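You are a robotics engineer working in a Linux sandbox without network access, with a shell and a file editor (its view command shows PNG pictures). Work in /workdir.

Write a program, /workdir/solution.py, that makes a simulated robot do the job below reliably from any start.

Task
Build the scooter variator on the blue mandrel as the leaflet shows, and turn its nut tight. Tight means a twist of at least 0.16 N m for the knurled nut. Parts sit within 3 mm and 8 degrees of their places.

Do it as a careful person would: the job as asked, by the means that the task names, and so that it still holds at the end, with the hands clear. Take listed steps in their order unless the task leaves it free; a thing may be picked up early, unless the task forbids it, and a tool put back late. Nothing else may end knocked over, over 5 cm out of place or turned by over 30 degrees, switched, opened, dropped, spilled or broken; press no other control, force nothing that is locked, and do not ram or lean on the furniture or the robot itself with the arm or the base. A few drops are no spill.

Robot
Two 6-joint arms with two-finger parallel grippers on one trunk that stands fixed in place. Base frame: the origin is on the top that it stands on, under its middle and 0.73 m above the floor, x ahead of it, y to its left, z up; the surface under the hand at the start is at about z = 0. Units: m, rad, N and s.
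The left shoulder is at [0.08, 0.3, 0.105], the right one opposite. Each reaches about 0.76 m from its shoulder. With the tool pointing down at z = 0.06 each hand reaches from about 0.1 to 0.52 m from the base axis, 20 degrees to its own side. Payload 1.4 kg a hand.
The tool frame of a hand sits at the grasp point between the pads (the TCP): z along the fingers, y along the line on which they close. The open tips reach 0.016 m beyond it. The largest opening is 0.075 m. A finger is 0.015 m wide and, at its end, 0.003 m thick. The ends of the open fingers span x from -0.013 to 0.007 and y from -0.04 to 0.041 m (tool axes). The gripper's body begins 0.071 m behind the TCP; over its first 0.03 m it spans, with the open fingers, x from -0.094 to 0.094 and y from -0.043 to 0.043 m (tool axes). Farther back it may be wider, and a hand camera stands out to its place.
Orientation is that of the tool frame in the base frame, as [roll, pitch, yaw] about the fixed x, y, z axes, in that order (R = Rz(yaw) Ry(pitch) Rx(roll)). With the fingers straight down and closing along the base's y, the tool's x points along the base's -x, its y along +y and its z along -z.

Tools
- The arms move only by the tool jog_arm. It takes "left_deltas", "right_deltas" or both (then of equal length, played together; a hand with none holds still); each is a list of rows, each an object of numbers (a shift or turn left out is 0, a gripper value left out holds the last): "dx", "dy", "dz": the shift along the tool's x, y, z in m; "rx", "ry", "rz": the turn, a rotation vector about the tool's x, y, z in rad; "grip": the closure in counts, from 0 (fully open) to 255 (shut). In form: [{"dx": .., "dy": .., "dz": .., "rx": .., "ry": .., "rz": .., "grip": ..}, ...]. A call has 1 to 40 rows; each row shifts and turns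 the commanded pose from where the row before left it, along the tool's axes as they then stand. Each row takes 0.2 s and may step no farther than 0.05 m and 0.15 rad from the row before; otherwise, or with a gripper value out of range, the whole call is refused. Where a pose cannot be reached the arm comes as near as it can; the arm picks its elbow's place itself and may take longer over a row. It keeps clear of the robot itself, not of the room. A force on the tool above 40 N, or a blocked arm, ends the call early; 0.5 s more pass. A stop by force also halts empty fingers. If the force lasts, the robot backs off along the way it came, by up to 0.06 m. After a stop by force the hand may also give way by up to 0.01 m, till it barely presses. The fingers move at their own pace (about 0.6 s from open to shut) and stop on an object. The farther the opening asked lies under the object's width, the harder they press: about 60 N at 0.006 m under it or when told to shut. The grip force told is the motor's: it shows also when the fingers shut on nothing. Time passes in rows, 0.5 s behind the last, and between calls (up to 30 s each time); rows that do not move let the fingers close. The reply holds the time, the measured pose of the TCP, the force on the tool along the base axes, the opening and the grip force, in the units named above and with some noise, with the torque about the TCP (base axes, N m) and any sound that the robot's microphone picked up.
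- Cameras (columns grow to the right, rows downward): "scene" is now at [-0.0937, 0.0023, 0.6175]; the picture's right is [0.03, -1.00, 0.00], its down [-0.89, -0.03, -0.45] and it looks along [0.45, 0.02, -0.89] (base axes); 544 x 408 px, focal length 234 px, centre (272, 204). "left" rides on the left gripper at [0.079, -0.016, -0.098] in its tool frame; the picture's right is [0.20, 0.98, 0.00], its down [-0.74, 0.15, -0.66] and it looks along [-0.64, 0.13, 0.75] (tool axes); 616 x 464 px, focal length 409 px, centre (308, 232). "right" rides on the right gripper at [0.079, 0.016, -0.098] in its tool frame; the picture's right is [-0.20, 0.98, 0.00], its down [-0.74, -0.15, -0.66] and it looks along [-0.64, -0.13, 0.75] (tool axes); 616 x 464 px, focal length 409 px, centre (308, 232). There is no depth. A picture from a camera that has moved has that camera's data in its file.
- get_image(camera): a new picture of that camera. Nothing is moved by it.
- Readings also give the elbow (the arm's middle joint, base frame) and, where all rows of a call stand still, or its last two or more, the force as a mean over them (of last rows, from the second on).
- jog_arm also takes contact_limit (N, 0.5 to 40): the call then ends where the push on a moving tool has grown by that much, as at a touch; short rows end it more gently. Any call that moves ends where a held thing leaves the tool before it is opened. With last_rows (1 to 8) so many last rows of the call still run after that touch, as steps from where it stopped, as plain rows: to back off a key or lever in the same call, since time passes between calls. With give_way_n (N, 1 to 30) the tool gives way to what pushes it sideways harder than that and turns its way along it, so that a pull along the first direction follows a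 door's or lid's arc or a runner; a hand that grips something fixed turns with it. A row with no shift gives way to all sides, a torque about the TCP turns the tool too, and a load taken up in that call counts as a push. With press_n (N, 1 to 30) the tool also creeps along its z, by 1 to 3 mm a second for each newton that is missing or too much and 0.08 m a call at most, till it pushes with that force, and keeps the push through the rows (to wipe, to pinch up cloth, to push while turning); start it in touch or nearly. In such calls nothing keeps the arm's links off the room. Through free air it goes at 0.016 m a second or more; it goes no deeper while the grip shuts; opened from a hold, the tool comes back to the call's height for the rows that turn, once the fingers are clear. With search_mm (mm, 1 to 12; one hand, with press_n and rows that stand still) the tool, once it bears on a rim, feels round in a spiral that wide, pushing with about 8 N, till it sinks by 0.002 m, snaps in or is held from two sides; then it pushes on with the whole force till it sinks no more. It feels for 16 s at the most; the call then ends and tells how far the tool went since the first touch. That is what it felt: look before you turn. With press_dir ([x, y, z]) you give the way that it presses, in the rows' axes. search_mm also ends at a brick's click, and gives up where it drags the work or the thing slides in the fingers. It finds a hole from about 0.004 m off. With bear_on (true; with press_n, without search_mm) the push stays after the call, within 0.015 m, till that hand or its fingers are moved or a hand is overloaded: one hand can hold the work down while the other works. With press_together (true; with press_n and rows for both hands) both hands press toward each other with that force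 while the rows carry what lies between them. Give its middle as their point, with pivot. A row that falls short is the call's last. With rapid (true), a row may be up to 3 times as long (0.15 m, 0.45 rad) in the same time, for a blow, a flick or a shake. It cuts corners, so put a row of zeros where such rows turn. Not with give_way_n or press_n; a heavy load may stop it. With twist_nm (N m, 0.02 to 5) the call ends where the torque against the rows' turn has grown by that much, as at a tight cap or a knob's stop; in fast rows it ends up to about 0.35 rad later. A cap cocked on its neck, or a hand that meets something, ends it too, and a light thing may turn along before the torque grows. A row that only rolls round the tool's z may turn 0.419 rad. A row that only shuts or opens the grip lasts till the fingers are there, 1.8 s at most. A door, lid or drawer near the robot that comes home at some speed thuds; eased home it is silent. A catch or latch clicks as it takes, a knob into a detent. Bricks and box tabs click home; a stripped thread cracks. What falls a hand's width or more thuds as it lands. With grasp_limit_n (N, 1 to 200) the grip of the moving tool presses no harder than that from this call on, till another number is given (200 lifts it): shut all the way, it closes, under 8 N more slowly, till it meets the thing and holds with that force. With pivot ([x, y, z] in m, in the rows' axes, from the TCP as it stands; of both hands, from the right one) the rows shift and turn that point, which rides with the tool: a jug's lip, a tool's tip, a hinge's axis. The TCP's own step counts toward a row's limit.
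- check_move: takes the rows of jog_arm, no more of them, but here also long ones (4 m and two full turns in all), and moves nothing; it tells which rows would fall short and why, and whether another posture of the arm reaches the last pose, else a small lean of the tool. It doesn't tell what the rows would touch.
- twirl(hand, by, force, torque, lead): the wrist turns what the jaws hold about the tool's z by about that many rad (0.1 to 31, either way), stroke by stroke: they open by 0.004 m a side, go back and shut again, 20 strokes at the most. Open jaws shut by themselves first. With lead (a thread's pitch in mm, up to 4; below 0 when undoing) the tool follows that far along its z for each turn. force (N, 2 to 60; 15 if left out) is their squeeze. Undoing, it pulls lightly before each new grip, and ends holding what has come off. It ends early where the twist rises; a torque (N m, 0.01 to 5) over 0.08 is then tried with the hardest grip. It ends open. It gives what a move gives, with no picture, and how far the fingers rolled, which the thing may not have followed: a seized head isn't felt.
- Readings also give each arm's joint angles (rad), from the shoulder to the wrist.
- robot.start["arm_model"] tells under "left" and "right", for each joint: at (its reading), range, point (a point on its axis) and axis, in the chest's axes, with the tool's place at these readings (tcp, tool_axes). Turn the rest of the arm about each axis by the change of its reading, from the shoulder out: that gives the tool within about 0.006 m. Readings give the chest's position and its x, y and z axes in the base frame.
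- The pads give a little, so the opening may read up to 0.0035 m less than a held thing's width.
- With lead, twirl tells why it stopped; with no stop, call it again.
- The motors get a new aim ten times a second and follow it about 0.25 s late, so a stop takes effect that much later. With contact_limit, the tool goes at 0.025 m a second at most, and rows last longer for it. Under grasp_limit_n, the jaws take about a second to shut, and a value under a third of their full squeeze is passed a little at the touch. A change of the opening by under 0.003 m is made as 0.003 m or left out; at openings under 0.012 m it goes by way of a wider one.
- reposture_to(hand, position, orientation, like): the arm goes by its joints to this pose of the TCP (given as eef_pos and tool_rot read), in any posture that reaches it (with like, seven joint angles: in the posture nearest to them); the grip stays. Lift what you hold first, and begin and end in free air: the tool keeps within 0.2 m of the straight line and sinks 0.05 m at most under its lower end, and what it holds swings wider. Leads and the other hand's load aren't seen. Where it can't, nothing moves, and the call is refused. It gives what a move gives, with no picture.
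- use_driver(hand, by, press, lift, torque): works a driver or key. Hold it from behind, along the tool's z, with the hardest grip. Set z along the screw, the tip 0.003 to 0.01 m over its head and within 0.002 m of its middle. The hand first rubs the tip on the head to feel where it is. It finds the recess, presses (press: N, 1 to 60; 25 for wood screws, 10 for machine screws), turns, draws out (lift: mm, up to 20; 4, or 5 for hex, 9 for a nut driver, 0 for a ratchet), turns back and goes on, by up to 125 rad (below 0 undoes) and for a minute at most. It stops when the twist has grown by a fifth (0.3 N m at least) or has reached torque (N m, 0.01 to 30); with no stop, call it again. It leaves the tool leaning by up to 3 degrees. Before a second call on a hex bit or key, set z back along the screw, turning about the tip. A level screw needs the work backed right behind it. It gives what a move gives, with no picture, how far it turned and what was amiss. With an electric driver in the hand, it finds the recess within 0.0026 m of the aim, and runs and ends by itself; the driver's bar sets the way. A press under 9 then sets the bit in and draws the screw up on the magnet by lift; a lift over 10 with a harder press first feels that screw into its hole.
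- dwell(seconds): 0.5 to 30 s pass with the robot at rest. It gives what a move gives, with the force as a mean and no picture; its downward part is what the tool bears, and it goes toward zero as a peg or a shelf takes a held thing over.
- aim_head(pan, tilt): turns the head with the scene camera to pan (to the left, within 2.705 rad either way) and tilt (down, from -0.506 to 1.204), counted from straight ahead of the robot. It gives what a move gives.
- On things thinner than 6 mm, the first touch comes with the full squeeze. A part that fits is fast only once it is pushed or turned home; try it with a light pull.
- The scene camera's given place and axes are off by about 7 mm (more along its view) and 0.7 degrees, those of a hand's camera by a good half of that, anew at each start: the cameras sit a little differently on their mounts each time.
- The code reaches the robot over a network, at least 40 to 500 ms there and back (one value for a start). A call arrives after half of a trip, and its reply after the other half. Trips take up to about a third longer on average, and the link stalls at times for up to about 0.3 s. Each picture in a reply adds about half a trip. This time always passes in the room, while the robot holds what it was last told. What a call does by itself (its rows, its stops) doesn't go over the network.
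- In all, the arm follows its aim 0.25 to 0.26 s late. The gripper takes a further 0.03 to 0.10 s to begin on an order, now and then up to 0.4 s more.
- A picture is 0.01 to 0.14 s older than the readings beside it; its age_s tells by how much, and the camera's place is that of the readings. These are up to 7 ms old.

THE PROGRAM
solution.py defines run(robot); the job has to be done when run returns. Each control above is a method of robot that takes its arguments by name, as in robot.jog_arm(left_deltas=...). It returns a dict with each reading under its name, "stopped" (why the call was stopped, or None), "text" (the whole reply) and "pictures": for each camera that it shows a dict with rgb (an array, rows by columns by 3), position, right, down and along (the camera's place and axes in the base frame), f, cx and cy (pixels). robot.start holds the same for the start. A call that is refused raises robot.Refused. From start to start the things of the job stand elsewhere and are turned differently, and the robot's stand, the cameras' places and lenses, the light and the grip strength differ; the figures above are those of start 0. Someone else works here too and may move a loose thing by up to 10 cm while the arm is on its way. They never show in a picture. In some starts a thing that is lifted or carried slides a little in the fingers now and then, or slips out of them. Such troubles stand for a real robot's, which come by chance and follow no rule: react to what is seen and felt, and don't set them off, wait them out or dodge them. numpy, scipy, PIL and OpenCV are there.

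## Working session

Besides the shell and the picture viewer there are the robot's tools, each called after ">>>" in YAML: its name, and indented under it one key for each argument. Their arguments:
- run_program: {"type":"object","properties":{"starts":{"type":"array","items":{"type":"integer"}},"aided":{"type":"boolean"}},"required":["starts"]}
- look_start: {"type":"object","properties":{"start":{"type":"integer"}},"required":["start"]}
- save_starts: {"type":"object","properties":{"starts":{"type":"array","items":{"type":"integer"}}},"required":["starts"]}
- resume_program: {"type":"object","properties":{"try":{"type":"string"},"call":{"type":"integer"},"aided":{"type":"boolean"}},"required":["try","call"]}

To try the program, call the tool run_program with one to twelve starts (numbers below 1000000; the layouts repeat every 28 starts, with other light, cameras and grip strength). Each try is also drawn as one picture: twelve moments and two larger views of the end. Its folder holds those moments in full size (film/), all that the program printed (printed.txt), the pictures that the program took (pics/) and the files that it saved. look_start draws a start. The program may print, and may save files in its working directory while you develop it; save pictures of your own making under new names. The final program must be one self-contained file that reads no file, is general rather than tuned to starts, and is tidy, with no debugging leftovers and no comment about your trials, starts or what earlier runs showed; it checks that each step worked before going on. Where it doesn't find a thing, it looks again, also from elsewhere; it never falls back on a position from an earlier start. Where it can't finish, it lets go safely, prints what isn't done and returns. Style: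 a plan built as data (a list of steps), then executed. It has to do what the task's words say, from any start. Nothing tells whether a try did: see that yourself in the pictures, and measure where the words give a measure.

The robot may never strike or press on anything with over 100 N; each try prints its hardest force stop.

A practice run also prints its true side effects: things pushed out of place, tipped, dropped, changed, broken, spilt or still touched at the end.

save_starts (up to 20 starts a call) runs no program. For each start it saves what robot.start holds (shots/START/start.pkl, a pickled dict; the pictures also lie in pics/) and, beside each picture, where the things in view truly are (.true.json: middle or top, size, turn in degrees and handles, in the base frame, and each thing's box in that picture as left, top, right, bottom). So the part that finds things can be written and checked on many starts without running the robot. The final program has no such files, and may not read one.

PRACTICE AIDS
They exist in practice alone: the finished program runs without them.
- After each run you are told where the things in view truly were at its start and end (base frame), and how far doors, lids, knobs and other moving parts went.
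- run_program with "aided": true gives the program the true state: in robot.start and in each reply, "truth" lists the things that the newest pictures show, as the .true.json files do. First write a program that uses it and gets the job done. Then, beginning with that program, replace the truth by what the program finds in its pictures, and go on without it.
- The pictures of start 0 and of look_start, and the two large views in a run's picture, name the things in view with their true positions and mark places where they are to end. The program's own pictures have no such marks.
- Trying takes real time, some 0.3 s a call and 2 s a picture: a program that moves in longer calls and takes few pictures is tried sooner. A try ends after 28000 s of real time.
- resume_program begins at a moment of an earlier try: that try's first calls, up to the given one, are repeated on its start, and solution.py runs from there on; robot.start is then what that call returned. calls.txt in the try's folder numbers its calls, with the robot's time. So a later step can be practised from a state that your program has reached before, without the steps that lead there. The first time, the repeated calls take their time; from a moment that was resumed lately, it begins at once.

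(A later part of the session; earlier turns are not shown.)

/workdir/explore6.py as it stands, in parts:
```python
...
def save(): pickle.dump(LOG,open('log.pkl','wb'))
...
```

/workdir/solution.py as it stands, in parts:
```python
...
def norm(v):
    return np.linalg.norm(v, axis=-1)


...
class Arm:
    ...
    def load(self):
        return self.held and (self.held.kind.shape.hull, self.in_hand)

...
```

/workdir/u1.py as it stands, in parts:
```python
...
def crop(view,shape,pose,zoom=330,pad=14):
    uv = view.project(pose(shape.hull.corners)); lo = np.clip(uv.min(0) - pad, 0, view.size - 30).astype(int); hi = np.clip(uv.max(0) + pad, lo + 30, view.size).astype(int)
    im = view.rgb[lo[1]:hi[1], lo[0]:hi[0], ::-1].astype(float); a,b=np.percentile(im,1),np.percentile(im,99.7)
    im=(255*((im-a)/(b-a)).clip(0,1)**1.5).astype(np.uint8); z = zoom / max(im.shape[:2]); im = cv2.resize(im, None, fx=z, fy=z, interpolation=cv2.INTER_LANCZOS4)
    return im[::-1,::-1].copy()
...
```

>>> run_program:
  starts: [224,254,257,258,260,261,262,266,271,273,277,279]
  aided: false

```text
start 224: the program ran to its end; ended at 1926 s after 1209 calls; force stops 0; side effects: none; picture: runs/034_start224/film.png
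truly, at the start (base frame, m): blue mandrel middle [0.275, 0.045, 0.065], turned -90.0 degrees; finned fixed pulley middle [0.402, 0.12, 0.036], turned -93.0 degrees; brass shim middle [0.25, 0.141, 0.017], turned -88.0 degrees; steel boss middle [0.347, 0.294, 0.017], turned -45.0 degrees; sliding pulley middle [0.237, 0.26, 0.024], turned -3.0 degrees; orange roller middle [0.42, -0.02, 0.01], turned 79.0 degrees; orange roller middle [0.016, -0.137, 0.01], turned 27.0 degrees; orange roller middle [0.27, -0.094, 0.01], turned 146.0 degrees; orange roller middle [0.076, -0.026, 0.01], turned 45.0 degrees; orange roller middle [0.117, -0.163, 0.01], turned 153.0 degrees; orange roller middle [0.281, -0.038, 0.01], turned 26.0 degrees; gold ramp plate middle [0.359, -0.176, 0.009], turned 114.0 degrees; white slide middle [0.361, 0.0, 0.009], turned 108.0 degrees; white slide middle [0.116, -0.116, 0.009], turned -112.0 degrees; white slide middle [0.448, 0.03, 0.009], turned -6.0 degrees; dark spacer middle [0.153, -0.017, 0.005], turned 89.0 degrees
truly, at the end (base frame, m): blue mandrel middle [0.245, 0.046, 0.065], turned -91.0 degrees; finned fixed pulley middle [0.245, 0.046, 0.044], turned -108.0 degrees; sliding pulley middle [0.245, 0.046, 0.078], turned -84.0 degrees; orange roller middle [0.22, 0.057, 0.077], turned -22.0 degrees; gold ramp plate middle [0.245, 0.046, 0.096], turned 156.0 degrees; white slide middle [0.26, 0.079, 0.095], turned 66.0 degrees; white slide middle [0.266, 0.017, 0.095], turned -55.0 degrees; white slide middle [0.208, 0.043, 0.095], turned -175.0 degrees; dark spacer middle [0.245, 0.046, 0.11], turned 114.0 degrees; knurled nut middle [0.245, 0.046, 0.123], turned 170.0 degrees; copper head gasket middle [0.18, -0.427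, 0.018], turned -90.0 degrees; gasket rest middle [0.18, -0.375, 0.009], turned -90.0 degrees; black finned cylinder middle [0.35, -0.351, 0.034], turned -90.0 degrees; green base gasket middle [0.18, -0.323, 0.018], turned -90.0 degrees; door lever middle [0.615, 0.561, 0.291], turned to -0.0 degrees (shut 0.0, open 40.0); black reed valve middle [0.265, -0.79, 0.028], turned -90.0 degrees
truly, parts that move: door lever turns from 0 (shut) to 40 (open) degrees: -0 at the start, -0 to -0 on the way, -0 at the end
put on the fixed pulley: the mandrel is not seen.
The variator is built and its nut is tight.

start 254: the program ran to its end; ended at 1598 s after 987 calls; force stops 0; side effects: none; picture: runs/034_start254/film.png
truly, at the start (base frame, m): blue mandrel middle [0.325, 0.345, 0.065], turned -90.0 degrees; finned fixed pulley middle [0.422, 0.502, 0.036], turned -90.0 degrees; sliding pulley middle [0.129, 0.553, 0.024], turned 116.0 degrees; orange roller middle [0.315, 0.246, 0.01], turned 178.0 degrees; orange roller middle [0.176, 0.202, 0.01], turned 170.0 degrees; orange roller middle [0.41, 0.407, 0.01], turned 93.0 degrees; orange roller middle [0.149, 0.246, 0.01], turned 169.0 degrees; orange roller middle [0.444, 0.339, 0.01], turned 51.0 degrees; gold ramp plate middle [0.456, 0.237, 0.009], turned 82.0 degrees; dark spacer middle [0.351, 0.206, 0.005], turned -153.0 degrees; knurled nut middle [0.369, 0.076, 0.007], turned 66.0 degrees; silver cylinder head middle [0.425, -0.465, 0.017], turned -90.0 degrees; dome nut middle [0.225, -0.262, 0.013], turned -90.0 degrees; dome nut middle [0.225, -0.215, 0.013], turned -90.0 degrees; variator leaflet middle [0.628, 0.279, 0.133], turned -91.0 degrees; engine leaflet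 middle [0.629, -0.265, 0.133], turned -90.0 degrees
truly, at the end (base frame, m): blue mandrel middle [0.325, 0.345, 0.065], turned -90.0 degrees; finned fixed pulley middle [0.325, 0.345, 0.044], turned 1.0 degrees; sliding pulley middle [0.325, 0.346, 0.078], turned 37.0 degrees; orange roller middle [0.303, 0.33, 0.077], turned -143.0 degrees; orange roller middle [0.329, 0.318, 0.077], turned -83.0 degrees; gold ramp plate middle [0.325, 0.346, 0.096], turned 37.0 degrees; white slide middle [0.347, 0.317, 0.095], turned -53.0 degrees; white slide middle [0.34, 0.379, 0.095], turned 66.0 degrees; white slide middle [0.289, 0.341, 0.095], turned -174.0 degrees; dark spacer middle [0.325, 0.345, 0.11], turned -132.0 degrees; knurled nut middle [0.325, 0.345, 0.123], turned 144.0 degrees; spark plug rest middle [0.225, -0.44, 0.008], turned -90.0 degrees; shim rest middle [0.219, 0.41, 0.008], turned -84.0 degrees; pulley rest middle [0.422, 0.502, 0.022], turned -90.0 degrees; silver cylinder head middle [0.425, -0.465, 0.017], turned -90.0 degrees; dome nut middle [0.225, -0.262, 0.013], turned -90.0 degrees
truly, parts that move: door lever turns from 0 (shut) to 40 (open) degrees: -0 at the start, -0 to -0 on the way, -0 at the end
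The variator is built and its nut is tight.

start 257: the program ran to its end; ended at 1594 s after 935 calls; force stops 0; side effects: none; picture: runs/034_start257/film.png
truly, at the start (base frame, m): blue mandrel middle [0.325, 0.095, 0.065], turned -90.0 degrees; finned fixed pulley middle [0.454, 0.262, 0.036], turned -96.0 degrees; brass shim middle [0.207, 0.127, 0.017], turned -102.0 degrees; steel boss middle [0.216, 0.036, 0.017], turned -10.0 degrees; sliding pulley middle [0.204, 0.329, 0.024], turned 19.0 degrees; orange roller middle [0.256, 0.232, 0.01], turned -88.0 degrees; orange roller middle [0.13, -0.096, 0.01], turned -128.0 degrees; orange roller middle [0.149, 0.2, 0.01], turned 17.0 degrees; orange roller middle [0.48, 0.057, 0.01], turned 50.0 degrees; orange roller middle [0.31, -0.155, 0.01], turned 105.0 degrees; orange roller middle [0.475, -0.107, 0.01], turned -61.0 degrees; gold ramp plate middle [0.344, -0.053, 0.009], turned -178.0 degrees; white slide middle [0.085, -0.057, 0.009], turned -148.0 degrees; white slide middle [0.49, -0.171, 0.009], turned -131.0 degrees; white slide middle [0.518, -0.24, 0.009], turned -30.0 degrees; dark spacer middle [0.479, 0.158, 0.005], turned -122.0 degrees
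truly, at the end (base frame, m): blue mandrel middle [0.325, 0.095, 0.065], turned -90.0 degrees; finned fixed pulley middle [0.325, 0.095, 0.044], turned -133.0 degrees; sliding pulley middle [0.325, 0.095, 0.078], turned 57.0 degrees; orange roller middle [0.298, 0.096, 0.077], turned -2.0 degrees; orange roller middle [0.337, 0.071, 0.077], turned -63.0 degrees; orange roller middle [0.31, 0.072, 0.077], turned 57.0 degrees; gold ramp plate middle [0.325, 0.095, 0.096], turned 177.0 degrees; white slide middle [0.355, 0.075, 0.095], turned -34.0 degrees; white slide middle [0.327, 0.131, 0.095], turned 88.0 degrees; white slide middle [0.293, 0.078, 0.095], turned -153.0 degrees; dark spacer middle [0.325, 0.095, 0.11], turned -142.0 degrees; knurled nut middle [0.325, 0.095, 0.123], turned 94.0 degrees; dome nut middle [0.225, -0.465, 0.013], turned -90.0 degrees; copper head gasket middle [0.23, -0.377, 0.018], turned -90.0 degrees; gasket rest middle [0.23, -0.325, 0.009], turned -90.0 degrees; green base gasket middle [0.23, -0.273, 0.018], turned -90.0 degrees
truly, parts that move: door lever turns from 0 (shut) to 40 (open) degrees: -0 at the start, -0 to -0 on the way, -0 at the end
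The variator is built and its nut is tight.

start 258: the program ran to its end; ended at 1842 s after 1117 calls; force stops 0; side effects: none; picture: runs/034_start258/film.png
truly, at the start (base frame, m): blue mandrel middle [0.312, 0.021, 0.065], turned -93.0 degrees; finned fixed pulley middle [0.422, 0.169, 0.036], turned -85.0 degrees; steel boss middle [0.466, 0.027, 0.017], turned 45.0 degrees; sliding pulley middle [0.267, 0.245, 0.024], turned 137.0 degrees; orange roller middle [0.271, 0.108, 0.01], turned 83.0 degrees; orange roller middle [0.132, -0.25, 0.01], turned 84.0 degrees; orange roller middle [0.2, 0.142, 0.01], turned -91.0 degrees; orange roller middle [0.34, -0.21, 0.01], turned -159.0 degrees; orange roller middle [0.186, -0.159, 0.008], turned -80.0 degrees; orange roller middle [0.152, -0.04, 0.01], turned 10.0 degrees; gold ramp plate middle [0.423, -0.117, 0.009], turned -20.0 degrees; white slide middle [0.502, -0.261, 0.009], turned -160.0 degrees; dark spacer middle [0.422, 0.264, 0.005], turned -130.0 degrees; knurled nut middle [0.133, -0.168, 0.007], turned 159.0 degrees; black finned cylinder middle [0.4, -0.351, 0.034], turned -90.0 degrees; pulley rest middle [0.422, 0.169, 0.022], turned -85.0 degrees
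truly, at the end (base frame, m): blue mandrel middle [0.312, 0.021, 0.065], turned -93.0 degrees; finned fixed pulley middle [0.312, 0.021, 0.044], turned 0.0 degrees; sliding pulley middle [0.311, 0.021, 0.078], turned 164.0 degrees; orange roller middle [0.285, 0.028, 0.077], turned 164.0 degrees; orange roller middle [0.318, -0.006, 0.077], turned -76.0 degrees; orange roller middle [0.292, 0.002, 0.077], turned -137.0 degrees; gold ramp plate middle [0.312, 0.021, 0.096], turned -76.0 degrees; white slide middle [0.337, -0.006, 0.095], turned -46.0 degrees; white slide middle [0.276, 0.012, 0.095], turned -166.0 degrees; white slide middle [0.321, 0.056, 0.095], turned 74.0 degrees; dark spacer middle [0.311, 0.021, 0.11], turned -177.0 degrees; knurled nut middle [0.312, 0.021, 0.123], turned -63.0 degrees; copper head gasket middle [0.23, -0.427, 0.018], turned -90.0 degrees; gasket rest middle [0.23, -0.375, 0.009], turned -90.0 degrees; green base gasket middle [0.23, -0.323, 0.018], turned -90.0 degrees; black finned cylinder middle [0.4, -0.351, 0.034], turned -90.0 degrees
The variator is built and its nut is tight.

start 260: the program ran to its end; ended at 1749 s after 1139 calls; force stops 0; side effects: none; picture: runs/034_start260/film.png
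truly, at the start (base frame, m): blue mandrel middle [0.277, 0.092, 0.065], turned -91.0 degrees; finned fixed pulley middle [0.382, 0.243, 0.036], turned -81.0 degrees; brass shim middle [0.1, 0.088, 0.017], turned -113.0 degrees; steel boss middle [0.165, 0.114, 0.017], turned 17.0 degrees; sliding pulley middle [0.223, 0.313, 0.024], turned -45.0 degrees; orange roller middle [0.375, -0.154, 0.01], turned 45.0 degrees; orange roller middle [0.365, -0.05, 0.01], turned 155.0 degrees; orange roller middle [0.412, -0.065, 0.01], turned -53.0 degrees; orange roller middle [0.377, 0.062, 0.01], turned 89.0 degrees; orange roller middle [0.26, -0.074, 0.01], turned 30.0 degrees; orange roller middle [0.18, -0.156, 0.018], turned -37.0 degrees; gold ramp plate middle [0.099, -0.132, 0.009], turned -99.0 degrees; white slide middle [0.122, 0.012, 0.009], turned 50.0 degrees; white slide middle [0.419, 0.051, 0.009], turned 72.0 degrees; white slide middle [0.38, 0.102, 0.009], turned -140.0 degrees; dark spacer middle [0.112, 0.154, 0.005], turned 56.0 degrees
truly, at the end (base frame, m): blue mandrel middle [0.277, 0.092, 0.065], turned -91.0 degrees; finned fixed pulley middle [0.277, 0.092, 0.044], turned 12.0 degrees; sliding pulley middle [0.277, 0.092, 0.078], turned -136.0 degrees; orange roller middle [0.257, 0.073, 0.077], turned 44.0 degrees; orange roller middle [0.25, 0.1, 0.077], turned 163.0 degrees; gold ramp plate middle [0.277, 0.092, 0.096], turned -17.0 degrees; white slide middle [0.252, 0.118, 0.095], turned 133.0 degrees; white slide middle [0.312, 0.1, 0.095], turned 13.0 degrees; white slide middle [0.267, 0.057, 0.095], turned -106.0 degrees; dark spacer middle [0.277, 0.092, 0.11], turned 43.0 degrees; knurled nut middle [0.277, 0.092, 0.123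], turned -96.0 degrees; copper head gasket middle [0.18, -0.377, 0.018], turned -90.0 degrees; gasket rest middle [0.18, -0.325, 0.009], turned -90.0 degrees; black finned cylinder middle [0.35, -0.301, 0.034], turned -90.0 degrees; black reed valve middle [0.265, -0.74, 0.028], turned -90.0 degrees; green base gasket middle [0.18, -0.273, 0.018], turned -90.0 degrees
put on the boss: the boss is not in its place.
The variator is built and its nut is tight.

start 261: the program ran to its end; ended at 1595 s after 978 calls; force stops 0; side effects: none; picture: runs/034_start261/film.png
truly, at the start (base frame, m): blue mandrel middle [0.348, 0.136, 0.065], turned -117.0 degrees; finned fixed pulley middle [0.371, 0.317, 0.036], turned -77.0 degrees; steel boss middle [0.395, -0.021, 0.017], turned -108.0 degrees; sliding pulley middle [0.208, 0.426, 0.024], turned -1.0 degrees; orange roller middle [0.297, 0.01, 0.008], turned 39.0 degrees; orange roller middle [0.241, 0.15, 0.01], turned -24.0 degrees; orange roller middle [0.2, 0.118, 0.01], turned 158.0 degrees; orange roller middle [0.172, -0.035, 0.01], turned -92.0 degrees; orange roller middle [0.17, 0.199, 0.01], turned 116.0 degrees; gold ramp plate middle [0.429, -0.119, 0.009], turned 107.0 degrees; white slide middle [0.157, 0.06, 0.009], turned 84.0 degrees; white slide middle [0.115, -0.047, 0.009], turned 135.0 degrees; white slide middle [0.224, 0.04, 0.009], turned -36.0 degrees; dark spacer middle [0.115, 0.147, 0.005], turned 71.0 degrees; knurled nut middle [0.481, 0.14, 0.007], turned 62.0 degrees; black finned cylinder middle [0.4, -0.251, 0.034], turned -90.0 degrees
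truly, at the end (base frame, m): blue mandrel middle [0.348, 0.136, 0.065], turned -119.0 degrees; finned fixed pulley middle [0.348, 0.136, 0.044], turned 23.0 degrees; sliding pulley middle [0.348, 0.136, 0.078], turned -118.0 degrees; orange roller middle [0.336, 0.112, 0.077], turned 62.0 degrees; orange roller middle [0.322, 0.135, 0.077], turned 2.0 degrees; gold ramp plate middle [0.347, 0.136, 0.096], turned 122.0 degrees; white slide middle [0.316, 0.154, 0.095], turned 151.0 degrees; white slide middle [0.379, 0.156, 0.095], turned 31.0 degrees; white slide middle [0.349, 0.1, 0.095], turned -88.0 degrees; dark spacer middle [0.348, 0.136, 0.11], turned 150.0 degrees; knurled nut middle [0.348, 0.136, 0.123], turned 107.0 degrees; dome nut middle [0.225, -0.462, 0.013], turned -90.0 degrees; dome nut middle [0.225, -0.415, 0.013], turned -90.0 degrees; copper head gasket middle [0.23, -0.327, 0.018], turned -90.0 degrees; pulley rest middle [0.371, 0.317, 0.022], turned -77.0 degrees; gasket rest middle [0.23, -0.275, 0.009], turned -90.0 degrees
put in roller 2 of 6: the roller is not in its place.
The variator is built and its nut is tight.

start 262: the program ran to its end; ended at 1510 s after 925 calls; force stops 0; side effects: none; picture: runs/034_start262/film.png
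truly, at the start (base frame, m): blue mandrel middle [0.289, 0.123, 0.065], turned -84.0 degrees; finned fixed pulley middle [0.373, 0.363, 0.036], turned -114.0 degrees; brass shim middle [0.364, 0.238, 0.017], turned -85.0 degrees; steel boss middle [0.039, 0.087, 0.017], turned 77.0 degrees; sliding pulley middle [0.207, 0.355, 0.024], turned -103.0 degrees; orange roller middle [0.112, -0.097, 0.01], turned 18.0 degrees; orange roller middle [0.436, -0.085, 0.01], turned -62.0 degrees; orange roller middle [0.193, -0.141, 0.01], turned -94.0 degrees; orange roller middle [0.489, -0.022, 0.01], turned -32.0 degrees; orange roller middle [0.159, 0.104, 0.01], turned -143.0 degrees; orange roller middle [0.438, 0.009, 0.01], turned -94.0 degrees; gold ramp plate middle [0.363, -0.008, 0.009], turned -7.0 degrees; white slide middle [0.444, -0.042, 0.009], turned -30.0 degrees; white slide middle [0.363, -0.102, 0.009], turned 130.0 degrees; white slide middle [0.118, -0.135, 0.009], turned 61.0 degrees; dark spacer middle [0.44, 0.18, 0.005], turned 115.0 degrees
truly, at the end (base frame, m): blue mandrel middle [0.289, 0.123, 0.065], turned -85.0 degrees; finned fixed pulley middle [0.289, 0.123, 0.044], turned -49.0 degrees; sliding pulley middle [0.289, 0.122, 0.078], turned 112.0 degrees; orange roller middle [0.273, 0.101, 0.077], turned -128.0 degrees; orange roller middle [0.278, 0.148, 0.077], turned -68.0 degrees; orange roller middle [0.261, 0.126, 0.077], turned -8.0 degrees; gold ramp plate middle [0.288, 0.123, 0.096], turned -8.0 degrees; white slide middle [0.284, 0.086, 0.095], turned -98.0 degrees; white slide middle [0.26, 0.144, 0.095], turned 141.0 degrees; dark spacer middle [0.289, 0.122, 0.11], turned 94.0 degrees; knurled nut middle [0.289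, 0.123, 0.123], turned 68.0 degrees; dome nut middle [0.225, -0.462, 0.013], turned -90.0 degrees; dome nut middle [0.225, -0.415, 0.013], turned -90.0 degrees; copper head gasket middle [0.23, -0.327, 0.018], turned -90.0 degrees; pulley rest middle [0.373, 0.363, 0.022], turned -114.0 degrees; gasket rest middle [0.23, -0.275, 0.009], turned -90.0 degrees
The variator is built and its nut is tight.

start 266: the program ran to its end; ended at 1811 s after 1134 calls; force stops 0; side effects: none; picture: runs/034_start266/film.png
truly, at the start (base frame, m): blue mandrel middle [0.305, 0.108, 0.065], turned -96.0 degrees; finned fixed pulley middle [0.416, 0.332, 0.036], turned -66.0 degrees; steel boss middle [0.464, 0.005, 0.017], turned 114.0 degrees; sliding pulley middle [0.211, 0.356, 0.024], turned 157.0 degrees; orange roller middle [0.371, -0.112, 0.01], turned 110.0 degrees; orange roller middle [0.156, 0.143, 0.01], turned 72.0 degrees; orange roller middle [0.347, -0.053, 0.01], turned -114.0 degrees; orange roller middle [0.156, 0.098, 0.01], turned 172.0 degrees; orange roller middle [0.483, -0.177, 0.01], turned 150.0 degrees; gold ramp plate middle [0.444, 0.082, 0.009], turned 89.0 degrees; white slide middle [0.108, -0.04, 0.009], turned -111.0 degrees; white slide middle [0.399, 0.197, 0.009], turned -105.0 degrees; white slide middle [0.322, 0.017, 0.009], turned -26.0 degrees; dark spacer middle [0.138, 0.041, 0.005], turned -103.0 degrees; knurled nut middle [0.474, -0.105, 0.007], turned -63.0 degrees; black finned cylinder middle [0.4, -0.251, 0.034], turned -90.0 degrees
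truly, at the end (base frame, m): blue mandrel middle [0.305, 0.108, 0.065], turned -96.0 degrees; finned fixed pulley middle [0.305, 0.108, 0.044], turned -84.0 degrees; sliding pulley middle [0.304, 0.108, 0.078], turned 52.0 degrees; orange roller middle [0.278, 0.112, 0.077], turned 172.0 degrees; orange roller middle [0.288, 0.087, 0.077], turned -127.0 degrees; gold ramp plate middle [0.304, 0.108, 0.096], turned 172.0 degrees; white slide middle [0.333, 0.086, 0.095], turned -39.0 degrees; white slide middle [0.271, 0.094, 0.095], turned -158.0 degrees; white slide middle [0.31, 0.144, 0.095], turned 83.0 degrees; dark spacer middle [0.305, 0.108, 0.11], turned -55.0 degrees; knurled nut middle [0.305, 0.108, 0.123], turned 25.0 degrees; dome nut middle [0.225, -0.462, 0.013], turned -90.0 degrees; dome nut middle [0.225, -0.415, 0.013], turned -90.0 degrees; copper head gasket middle [0.23, -0.327, 0.018], turned -90.0 degrees; black reed valve middle [0.315, -0.69, 0.028], turned -90.0 degrees; reed valve rest middle [0.315, -0.69, 0.015], turned -90.0 degrees
put on the ramp plate: the left arm stopped: stopped in row 6 (left hand): the held thing left the tool; the commanded pose is now the measured one.
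put on the ramp plate: the left arm stopped: stopped in row 8 (left hand): the held thing left the tool; the commanded pose is now the measured one.
start the nut: the nut is not in its place.
The variator is built and its nut is tight.

start 271: the program ran to its end; ended at 1626 s after 1064 calls; force stops 0; side effects: none; picture: runs/034_start271/film.png
truly, at the start (base frame, m): blue mandrel middle [0.344, 0.148, 0.065], turned -99.0 degrees; finned fixed pulley middle [0.376, 0.298, 0.036], turned -79.0 degrees; brass shim middle [0.175, 0.126, 0.017], turned -60.0 degrees; steel boss middle [0.098, -0.104, 0.017], turned -140.0 degrees; sliding pulley middle [0.209, 0.397, 0.024], turned 134.0 degrees; orange roller middle [0.102, -0.045, 0.01], turned -17.0 degrees; orange roller middle [0.097, 0.167, 0.01], turned -83.0 degrees; orange roller middle [0.493, -0.038, 0.01], turned 59.0 degrees; orange roller middle [0.358, -0.172, 0.01], turned 9.0 degrees; orange roller middle [0.488, 0.162, 0.01], turned 119.0 degrees; orange roller middle [0.494, 0.018, 0.01], turned -10.0 degrees; gold ramp plate middle [0.387, -0.006, 0.009], turned 52.0 degrees; white slide middle [0.186, -0.054, 0.009], turned 145.0 degrees; white slide middle [0.303, -0.187, 0.009], turned -71.0 degrees; white slide middle [0.429, -0.112, 0.009], turned -49.0 degrees; dark spacer middle [0.488, 0.104, 0.005], turned 16.0 degrees
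truly, at the end (base frame, m): blue mandrel middle [0.344, 0.148, 0.065], turned -99.0 degrees; finned fixed pulley middle [0.344, 0.148, 0.044], turned 22.0 degrees; sliding pulley middle [0.344, 0.148, 0.078], turned 122.0 degrees; orange roller middle [0.331, 0.123, 0.077], turned 62.0 degrees; orange roller middle [0.317, 0.147, 0.077], turned -178.0 degrees; gold ramp plate middle [0.344, 0.148, 0.096], turned 2.0 degrees; white slide middle [0.312, 0.165, 0.095], turned 152.0 degrees; white slide middle [0.345, 0.112, 0.095], turned -88.0 degrees; dark spacer middle [0.344, 0.148, 0.11], turned 39.0 degrees; knurled nut middle [0.344, 0.148, 0.123], turned -74.0 degrees; dome nut middle [0.225, -0.462, 0.013], turned -90.0 degrees; dome nut middle [0.225, -0.415, 0.013], turned -90.0 degrees; copper head gasket middle [0.23, -0.327, 0.018], turned -90.0 degrees; pulley rest middle [0.376, 0.298, 0.022], turned -79.0 degrees; gasket rest middle [0.23, -0.275, 0.009], turned -90.0 degrees; silver cylinder head middle [0.425, -0.665, 0.017], turned -90.0 degrees
put on the spacer: the spacer is not in its place.
start the nut: the left arm stopped: out of reach.
The variator is built and its nut is tight.

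start 273: the program ran to its end; ended at 2198 s after 1274 calls; force stops 0; side effects: none; picture: runs/034_start273/film.png
truly, at the start (base frame, m): blue mandrel middle [0.373, 0.038, 0.065], turned -179.0 degrees; finned fixed pulley middle [0.443, 0.215, 0.036], turned -105.0 degrees; brass shim middle [0.197, 0.096, 0.017], turned -105.0 degrees; steel boss middle [0.132, 0.06, 0.017], turned -111.0 degrees; sliding pulley middle [0.195, 0.267, 0.024], turned -8.0 degrees; orange roller middle [0.086, -0.046, 0.01], turned 108.0 degrees; orange roller middle [0.426, -0.179, 0.01], turned 121.0 degrees; orange roller middle [0.301, -0.295, 0.01], turned -44.0 degrees; orange roller middle [0.246, 0.085, 0.01], turned -87.0 degrees; orange roller middle [0.336, -0.222, 0.01], turned -48.0 degrees; gold ramp plate middle [0.429, -0.079, 0.009], turned -91.0 degrees; white slide middle [0.235, 0.03, 0.009], turned -155.0 degrees; dark spacer middle [0.482, -0.191, 0.005], turned -21.0 degrees; knurled nut middle [0.151, -0.098, 0.007], turned -86.0 degrees; black finned cylinder middle [0.4, -0.351, 0.034], turned -90.0 degrees; pulley rest middle [0.443, 0.215, 0.022], turned -105.0 degrees
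truly, at the end (base frame, m): blue mandrel middle [0.373, 0.039, 0.065], turned 177.0 degrees; finned fixed pulley middle [0.373, 0.039, 0.044], turned -125.0 degrees; sliding pulley middle [0.373, 0.039, 0.078], turned -12.0 degrees; orange roller middle [0.381, 0.013, 0.077], turned 107.0 degrees; orange roller middle [0.346, 0.044, 0.077], turned -11.0 degrees; orange roller middle [0.355, 0.019, 0.077], turned -133.0 degrees; gold ramp plate middle [0.373, 0.039, 0.096], turned -132.0 degrees; white slide middle [0.407, 0.05, 0.095], turned 17.0 degrees; white slide middle [0.365, 0.003, 0.095], turned -102.0 degrees; white slide middle [0.346, 0.063, 0.095], turned 137.0 degrees; dark spacer middle [0.372, 0.039, 0.11], turned -23.0 degrees; knurled nut middle [0.373, 0.039, 0.123], turned -20.0 degrees; copper head gasket middle [0.23, -0.427, 0.018], turned -90.0 degrees; gasket rest middle [0.23, -0.375, 0.009], turned -90.0 degrees; green base gasket middle [0.23, -0.323, 0.018], turned -90.0 degrees; black finned cylinder middle [0.4, -0.351, 0.034], turned -90.0 degrees
truly, parts that move: door lever turns from 0 (shut) to 40 (open) degrees: -0 at the start, -0 to -0 on the way, -0 at the end
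put in roller 6 of 6: the roller is not in its place.
put in roller 6 of 6: the roller is held askew.
turn the nut tight: the nut was missed.
The variator is built and its nut is tight.

start 277: the program ran to its end; ended at 1828 s after 1209 calls; force stops 0; side effects: none; picture: runs/034_start277/film.png
truly, at the start (base frame, m): blue mandrel middle [0.342, 0.049, 0.065], turned -88.0 degrees; finned fixed pulley middle [0.46, 0.199, 0.036], turned -87.0 degrees; brass shim middle [0.225, 0.148, 0.017], turned -63.0 degrees; steel boss middle [0.185, -0.002, 0.017], turned 30.0 degrees; sliding pulley middle [0.227, 0.274, 0.024], turned -123.0 degrees; orange roller middle [0.487, -0.01, 0.01], turned 35.0 degrees; orange roller middle [0.199, -0.241, 0.01], turned -163.0 degrees; orange roller middle [0.349, -0.154, 0.01], turned -13.0 degrees; orange roller middle [0.426, 0.004, 0.01], turned -7.0 degrees; orange roller middle [0.474, -0.242, 0.01], turned 24.0 degrees; orange roller middle [0.121, 0.176, 0.01], turned 32.0 degrees; gold ramp plate middle [0.455, -0.138, 0.009], turned -77.0 degrees; white slide middle [0.484, 0.06, 0.009], turned 171.0 degrees; white slide middle [0.325, 0.195, 0.009], turned 166.0 degrees; white slide middle [0.218, 0.091, 0.009], turned -61.0 degrees; dark spacer middle [0.368, 0.189, 0.005], turned -167.0 degrees
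truly, at the end (base frame, m): blue mandrel middle [0.341, 0.049, 0.065], turned -88.0 degrees; finned fixed pulley middle [0.341, 0.049, 0.044], turned -121.0 degrees; sliding pulley middle [0.342, 0.049, 0.078], turned 169.0 degrees; orange roller middle [0.323, 0.028, 0.077], turned 49.0 degrees; orange roller middle [0.315, 0.054, 0.077], turned -10.0 degrees; gold ramp plate middle [0.342, 0.049, 0.096], turned -71.0 degrees; white slide middle [0.348, 0.085, 0.095], turned 79.0 degrees; white slide middle [0.307, 0.037, 0.095], turned -161.0 degrees; white slide middle [0.369, 0.025, 0.095], turned -41.0 degrees; dark spacer middle [0.341, 0.049, 0.11], turned 164.0 degrees; knurled nut middle [0.341, 0.049, 0.123], turned -101.0 degrees; copper head gasket middle [0.23, -0.427, 0.018], turned -90.0 degrees; gasket rest middle [0.23, -0.375, 0.009], turned -90.0 degrees; green base gasket middle [0.23, -0.323, 0.018], turned -90.0 degrees; black finned cylinder middle [0.4, -0.351, 0.034], turned -90.0 degrees; black reed valve middle [0.315, -0.79, 0.028], turned -90.0 degrees
put in roller 3 of 6: the roller is not seen in its seat.
put in roller 5 of 6: the roller is not in its place.
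The variator is built and its nut is tight.

start 279: the program ran to its end; ended at 2253 s after 1406 calls; force stops 0; side effects: none; picture: runs/034_start279/film.png
truly, at the start (base frame, m): blue mandrel middle [0.379, -0.003, 0.065], turned 113.0 degrees; finned fixed pulley middle [0.418, 0.226, 0.036], turned -103.0 degrees; brass shim middle [0.171, 0.117, 0.017], turned -81.0 degrees; steel boss middle [0.129, 0.019, 0.017], turned 150.0 degrees; sliding pulley middle [0.26, 0.259, 0.024], turned -6.0 degrees; orange roller middle [0.223, -0.113, 0.018], turned -23.0 degrees; orange roller middle [0.166, -0.092, 0.01], turned -82.0 degrees; orange roller middle [0.33, -0.313, 0.01], turned -101.0 degrees; orange roller middle [0.129, -0.249, 0.01], turned 65.0 degrees; orange roller middle [0.478, -0.043, 0.01], turned -117.0 degrees; orange roller middle [0.389, -0.111, 0.01], turned -24.0 degrees; gold ramp plate middle [0.395, -0.18, 0.009], turned -88.0 degrees; white slide middle [0.181, -0.014, 0.009], turned -56.0 degrees; white slide middle [0.061, -0.135, 0.009], turned 107.0 degrees; white slide middle [0.474, -0.13, 0.009], turned -112.0 degrees; dark spacer middle [0.262, 0.005, 0.005], turned -98.0 degrees
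truly, at the end (base frame, m): blue mandrel middle [0.376, -0.002, 0.065], turned 111.0 degrees; finned fixed pulley middle [0.377, -0.002, 0.044], turned 13.0 degrees; steel boss middle [0.376, -0.002, 0.075], turned -156.0 degrees; sliding pulley middle [0.376, -0.002, 0.078], turned -127.0 degrees; orange roller middle [0.365, 0.022, 0.077], turned -67.0 degrees; orange roller middle [0.349, 0.001, 0.077], turned 173.0 degrees; orange roller middle [0.359, -0.024, 0.077], turned 53.0 degrees; orange roller middle [0.386, -0.027, 0.077], turned -67.0 degrees; gold ramp plate middle [0.376, -0.002, 0.096], turned -6.0 degrees; white slide middle [0.409, 0.012, 0.095], turned 23.0 degrees; white slide middle [0.347, 0.019, 0.095], turned 143.0 degrees; white slide middle [0.372, -0.038, 0.095], turned -96.0 degrees; dark spacer middle [0.376, -0.002, 0.11], turned -82.0 degrees; knurled nut middle [0.376, -0.002, 0.123], turned 123.0 degrees; copper head gasket middle [0.23, -0.427, 0.018], turned -90.0 degrees; gasket rest middle [0.23, -0.375, 0.009], turned -90.0 degrees
put in roller 2 of 6: the roller does not go into its pocket.
put on slide 3 of 3: the slide is not in its place.
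The variator is built and its nut is tight.
```

```bash
cd /workdir && md5sum solution.py && python - <<'E'
from PIL import Image, ImageDraw
import glob,re,json,numpy as np
S={224:(.245,.046),254:(.325,.345),257:(.325,.095),258:(.312,.021),260:(.277,.092),261:(.348,.136),262:(.289,.123),266:(.305,.108),271:(.344,.148),273:(.373,.039),277:(.341,.049),279:(.376,-.002)}
num=lambda f:int(re.findall(r'(\d+)_left',f)[0])
w,h=480,432
M=Image.new('RGB',(w*4,h*3)); M2=Image.new('RGB',(w*4,w*3))
for i,(s,xy) in enumerate(S.items()):
    fs=sorted(glob.glob(f'runs/034_start{s}/pics/*_left.png'),key=num)
    im=Image.open(fs[-1]).crop((110,20,510,380)).resize((w,h),Image.LANCZOS); ImageDraw.Draw(im).text((4,4),str(s),fill=(255,255,0))
    M.paste(im,((i%4)*w,(i//4)*h))
    best=None
    for f in fs:
        d=json.load(open(f.replace('.png','.json'))); R=np.c_[d['right'],d['down'],d['along']]
        v=np.r_[xy,.08]-d['position']; l=v@R
        if l[2]<.12 or l[2]>.33 or -v[2]/np.linalg.norm(v)<.85: continue
        u=d['f']*l[:2]/l[2]+[d['cx'],d['cy']]; r=d['f']*.06/l[2]
        if not(100<u[0]<516 and 60<u[1]<200): continue
        c=Image.open(f).convert('RGB').crop((int(u[0]-r*1.3),int(u[1]-r*1.3),int(u[0]+r*1.3),int(u[1]+r*1.3))).resize((w,w),Image.LANCZOS)
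        a=np.array(c).astype(float)[100:380,100:380]; sc=((a[...,0]>2*a[...,1])&(a[...,0]>90)).sum()
        if not best or sc>best[0]: best=(sc,c,f)
    ImageDraw.Draw(best[1]).text((4,4),f'{s} {num(best[2])}',fill=(255,255,0)); M2.paste(best[1],((i%4)*w,(i//4)*w))
M.save('v/m.png'); M2.save('v/m2.png')
E
```

```text
0c5e25a36bb031e30554309ca59a88f3  solution.py
```

View /workdir/v/m.png

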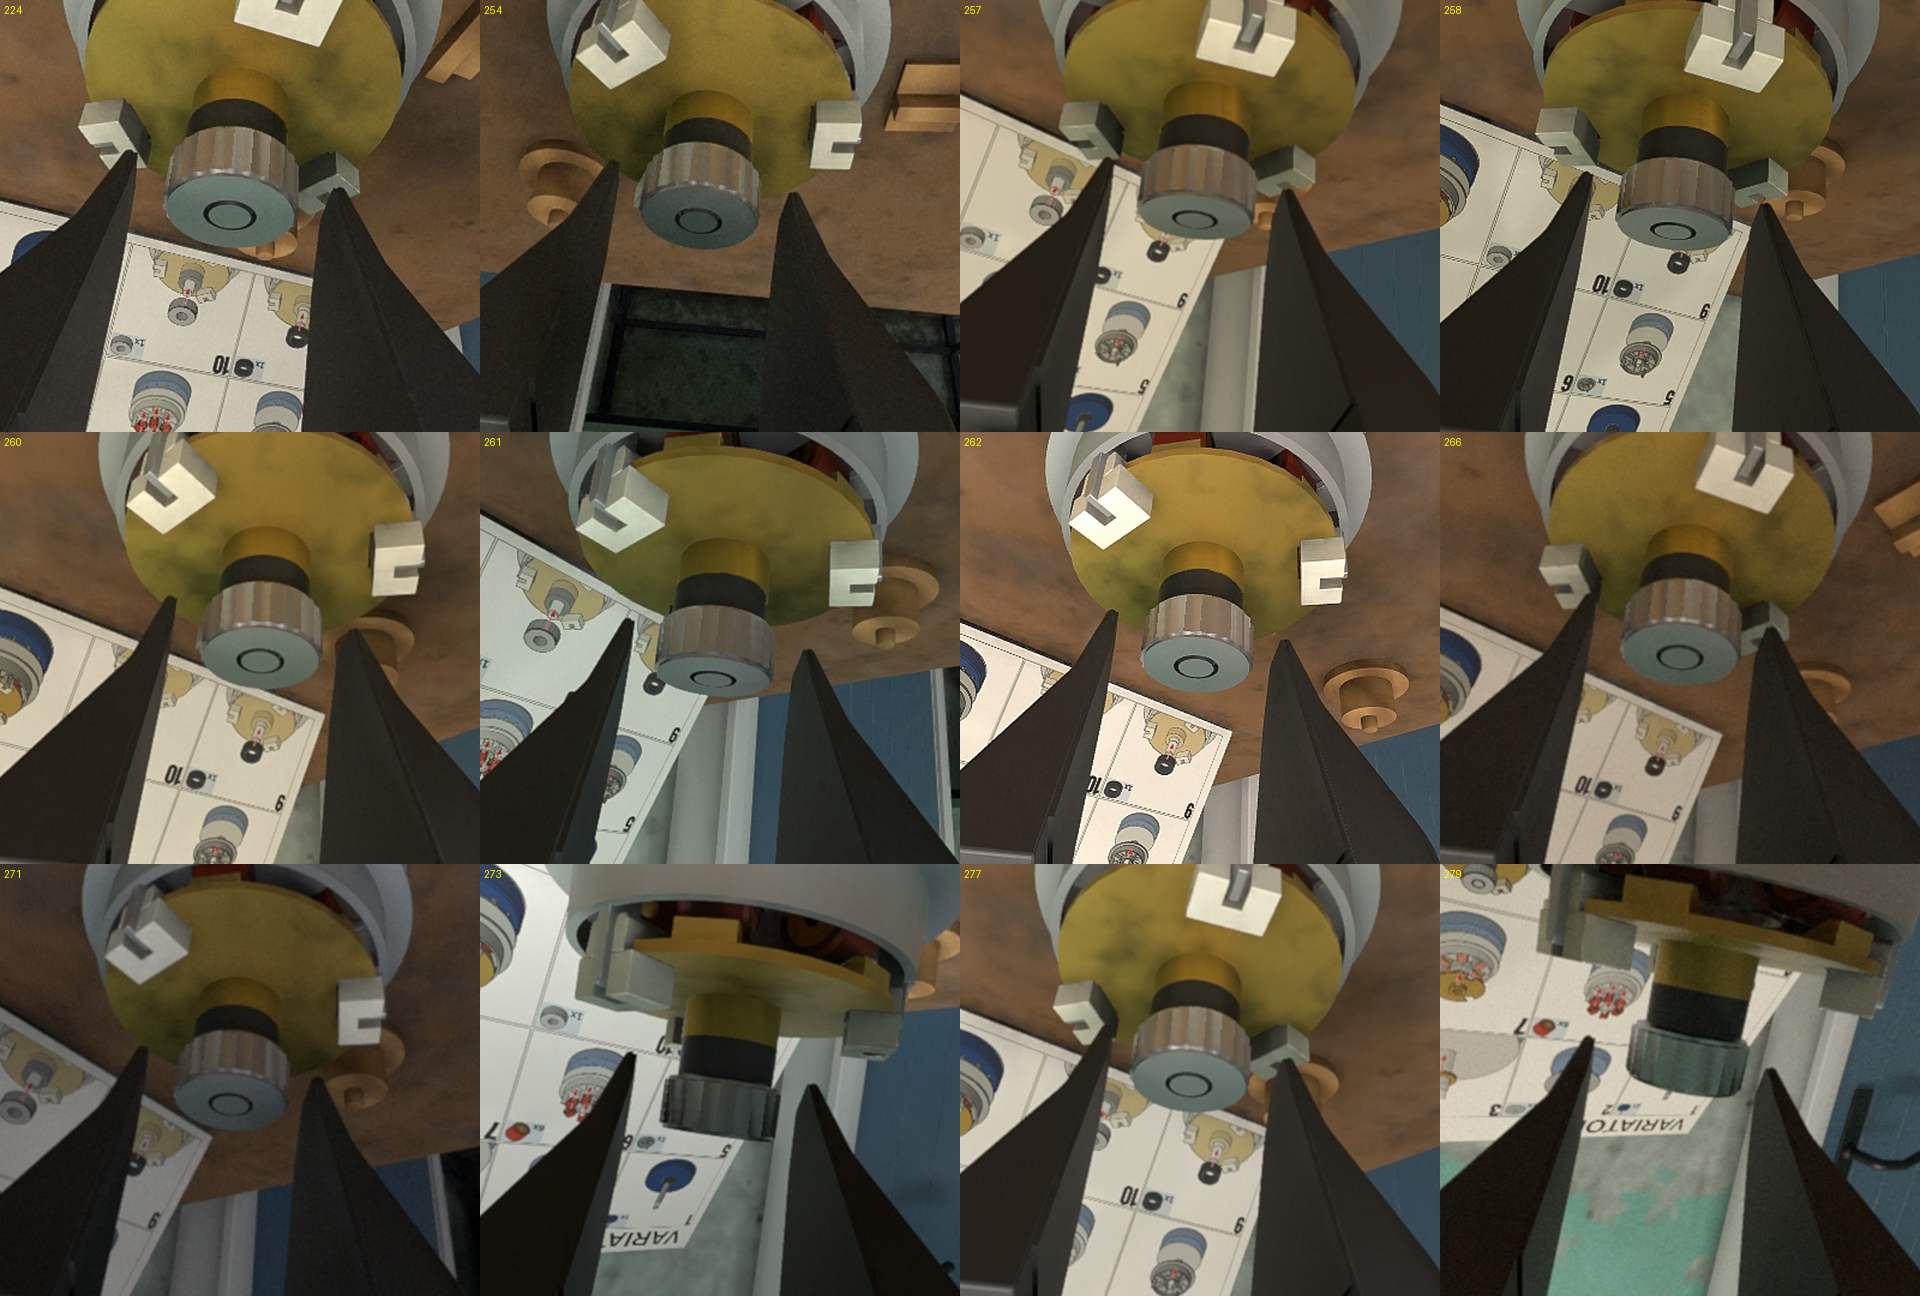

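View /workdir/v/m2.png

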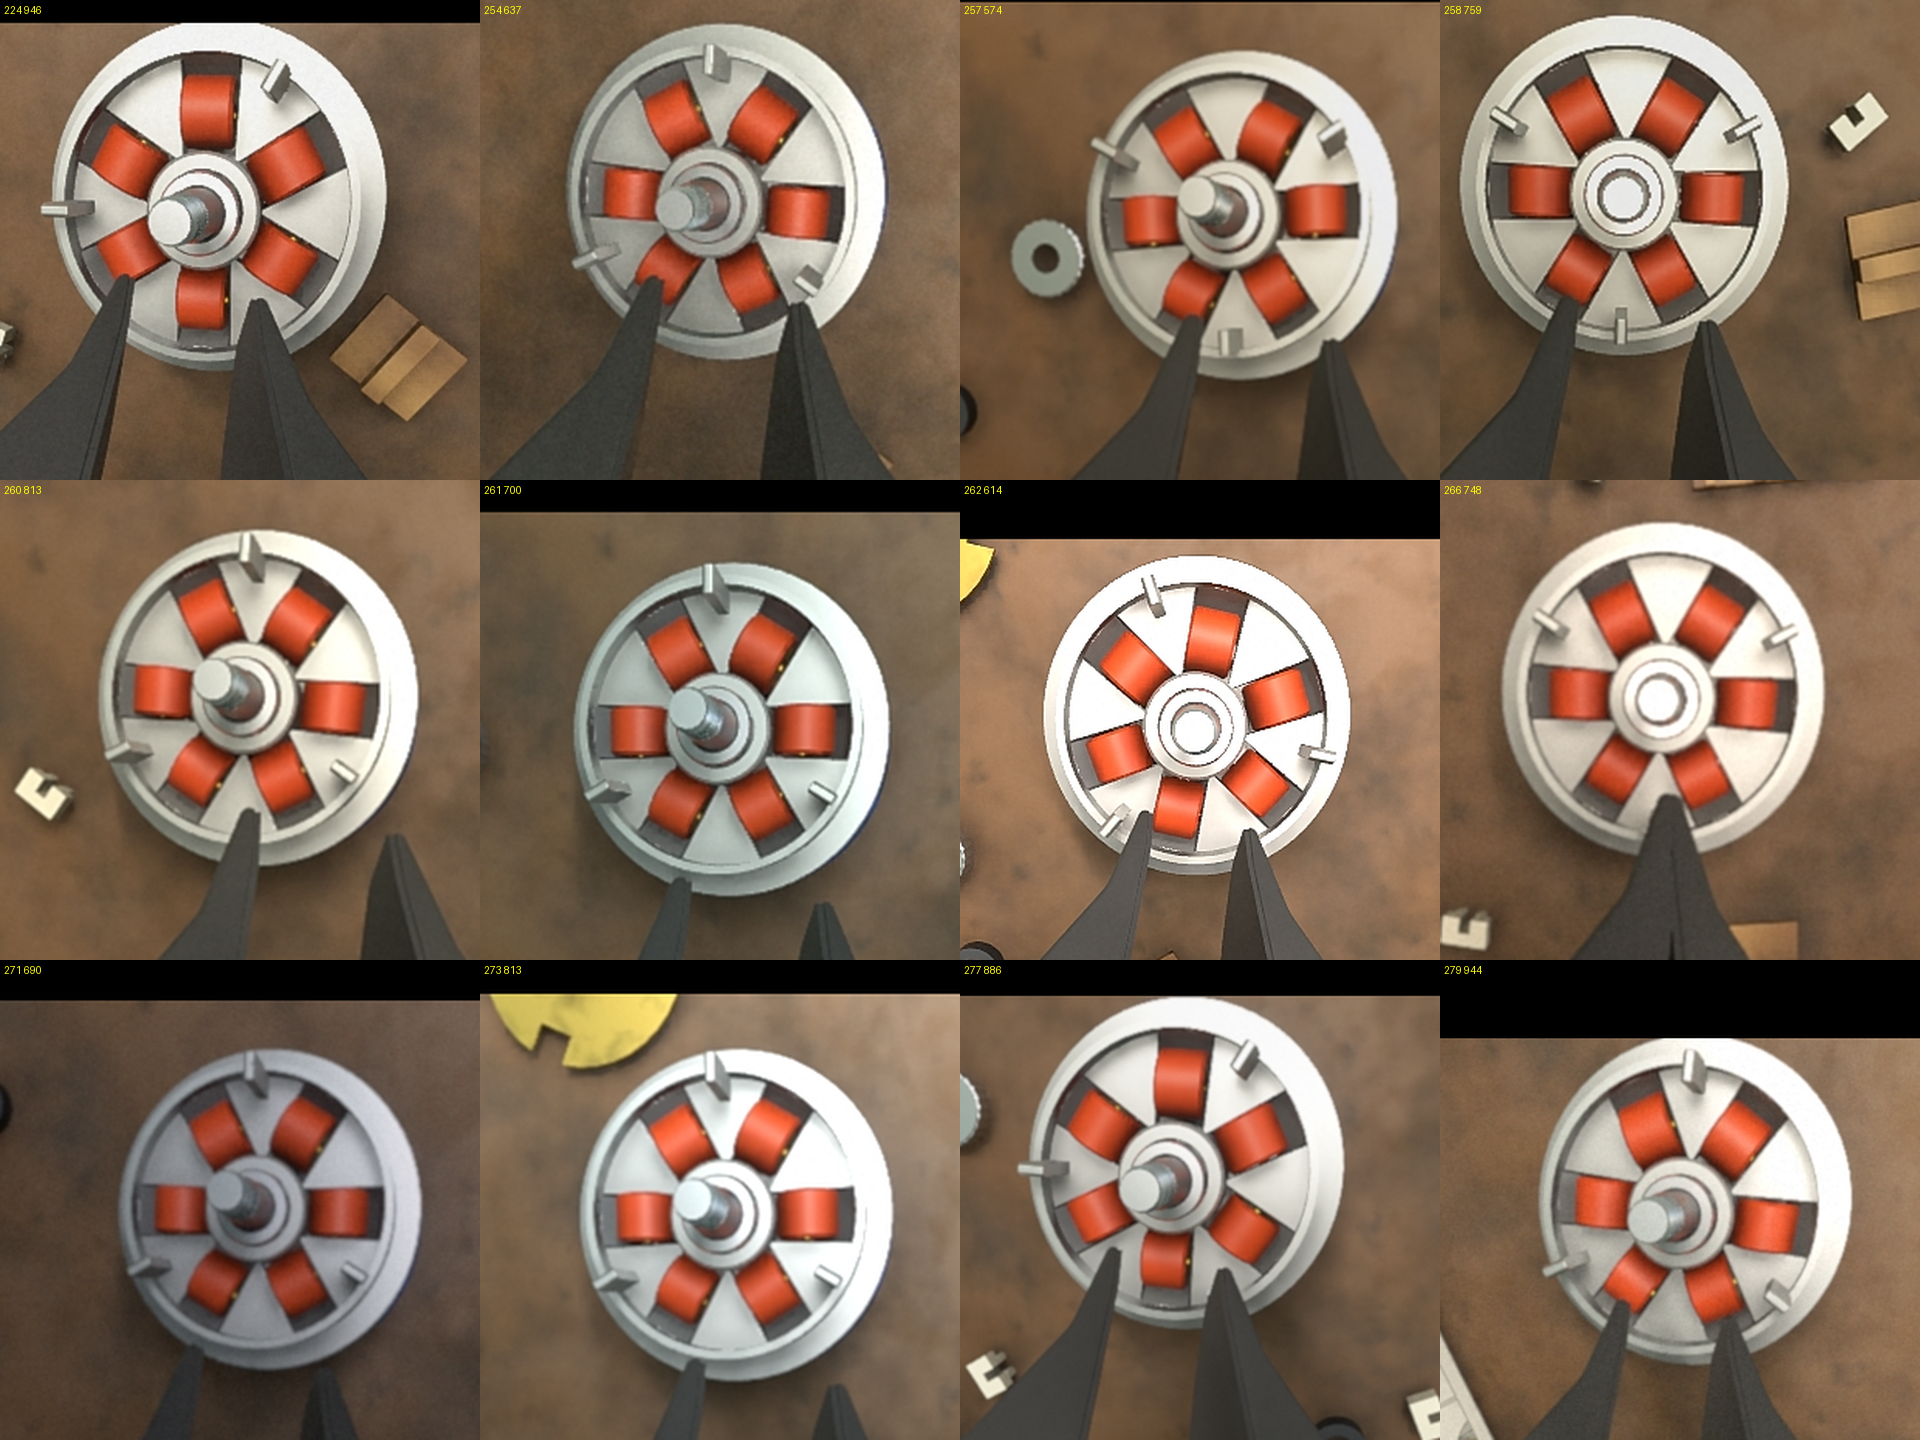

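```bash
cd /workdir && md5sum solution.py bak/solution_final_B.py && for s in 262 271; do echo "== $s"; ls runs/034_start$s; ls runs/034_start$s/pics | grep png | tail -40 | tr '\n' ' '; echo; cat runs/034_start$s/printed.txt | tail -30; done
```

```text
0c5e25a36bb031e30554309ca59a88f3  solution.py
0c5e25a36bb031e30554309ca59a88f3  bak/solution_final_B.py
== 262
calls.txt
film
film.png
pics
printed.txt
solution.py
733_left.png 750_right.png 754_right.png 759_right.png 765_right.png 783_left.png 787_left.png 791_left.png 796_left.png 798_left.png 800_left.png 806_left.png 815_left.png 820_left.png 824_left.png 827_left.png 830_left.png 836_left.png 844_left.png 848_left.png 852_left.png 856_left.png 859_left.png 869_left.png 876_left.png 882_left.png 889_left.png 895_left.png 901_left.png 908_left.png 914_left.png 920_left.png 927_left.png 933_left.png 939_left.png 946_left.png 952_left.png 958_left.png 965_left.png 971_left.png 
The variator is built and its nut is tight.
== 271
calls.txt
film
film.png
pics
printed.txt
solution.py
699_left.png 703_left.png 709_left.png 716_left.png 726_left.png 730_left.png 733_left.png 743_left.png 759_left.png 764_left.png 768_left.png 773_left.png 779_left.png 790_left.png 798_left.png 803_left.png 808_left.png 817_left.png 820_left.png 823_left.png 829_left.png 842_left.png 847_left.png 851_left.png 858_left.png 864_left.png 876_left.png 885_left.png 889_left.png 893_left.png 906_left.png 910_left.png 914_left.png 918_left.png 924_left.png 982_left.png 986_left.png 990_left.png 994_left.png 996_left.png 
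put on the spacer: the spacer is not in its place.
start the nut: the left arm stopped: out of reach.
The variator is built and its nut is tight.
```

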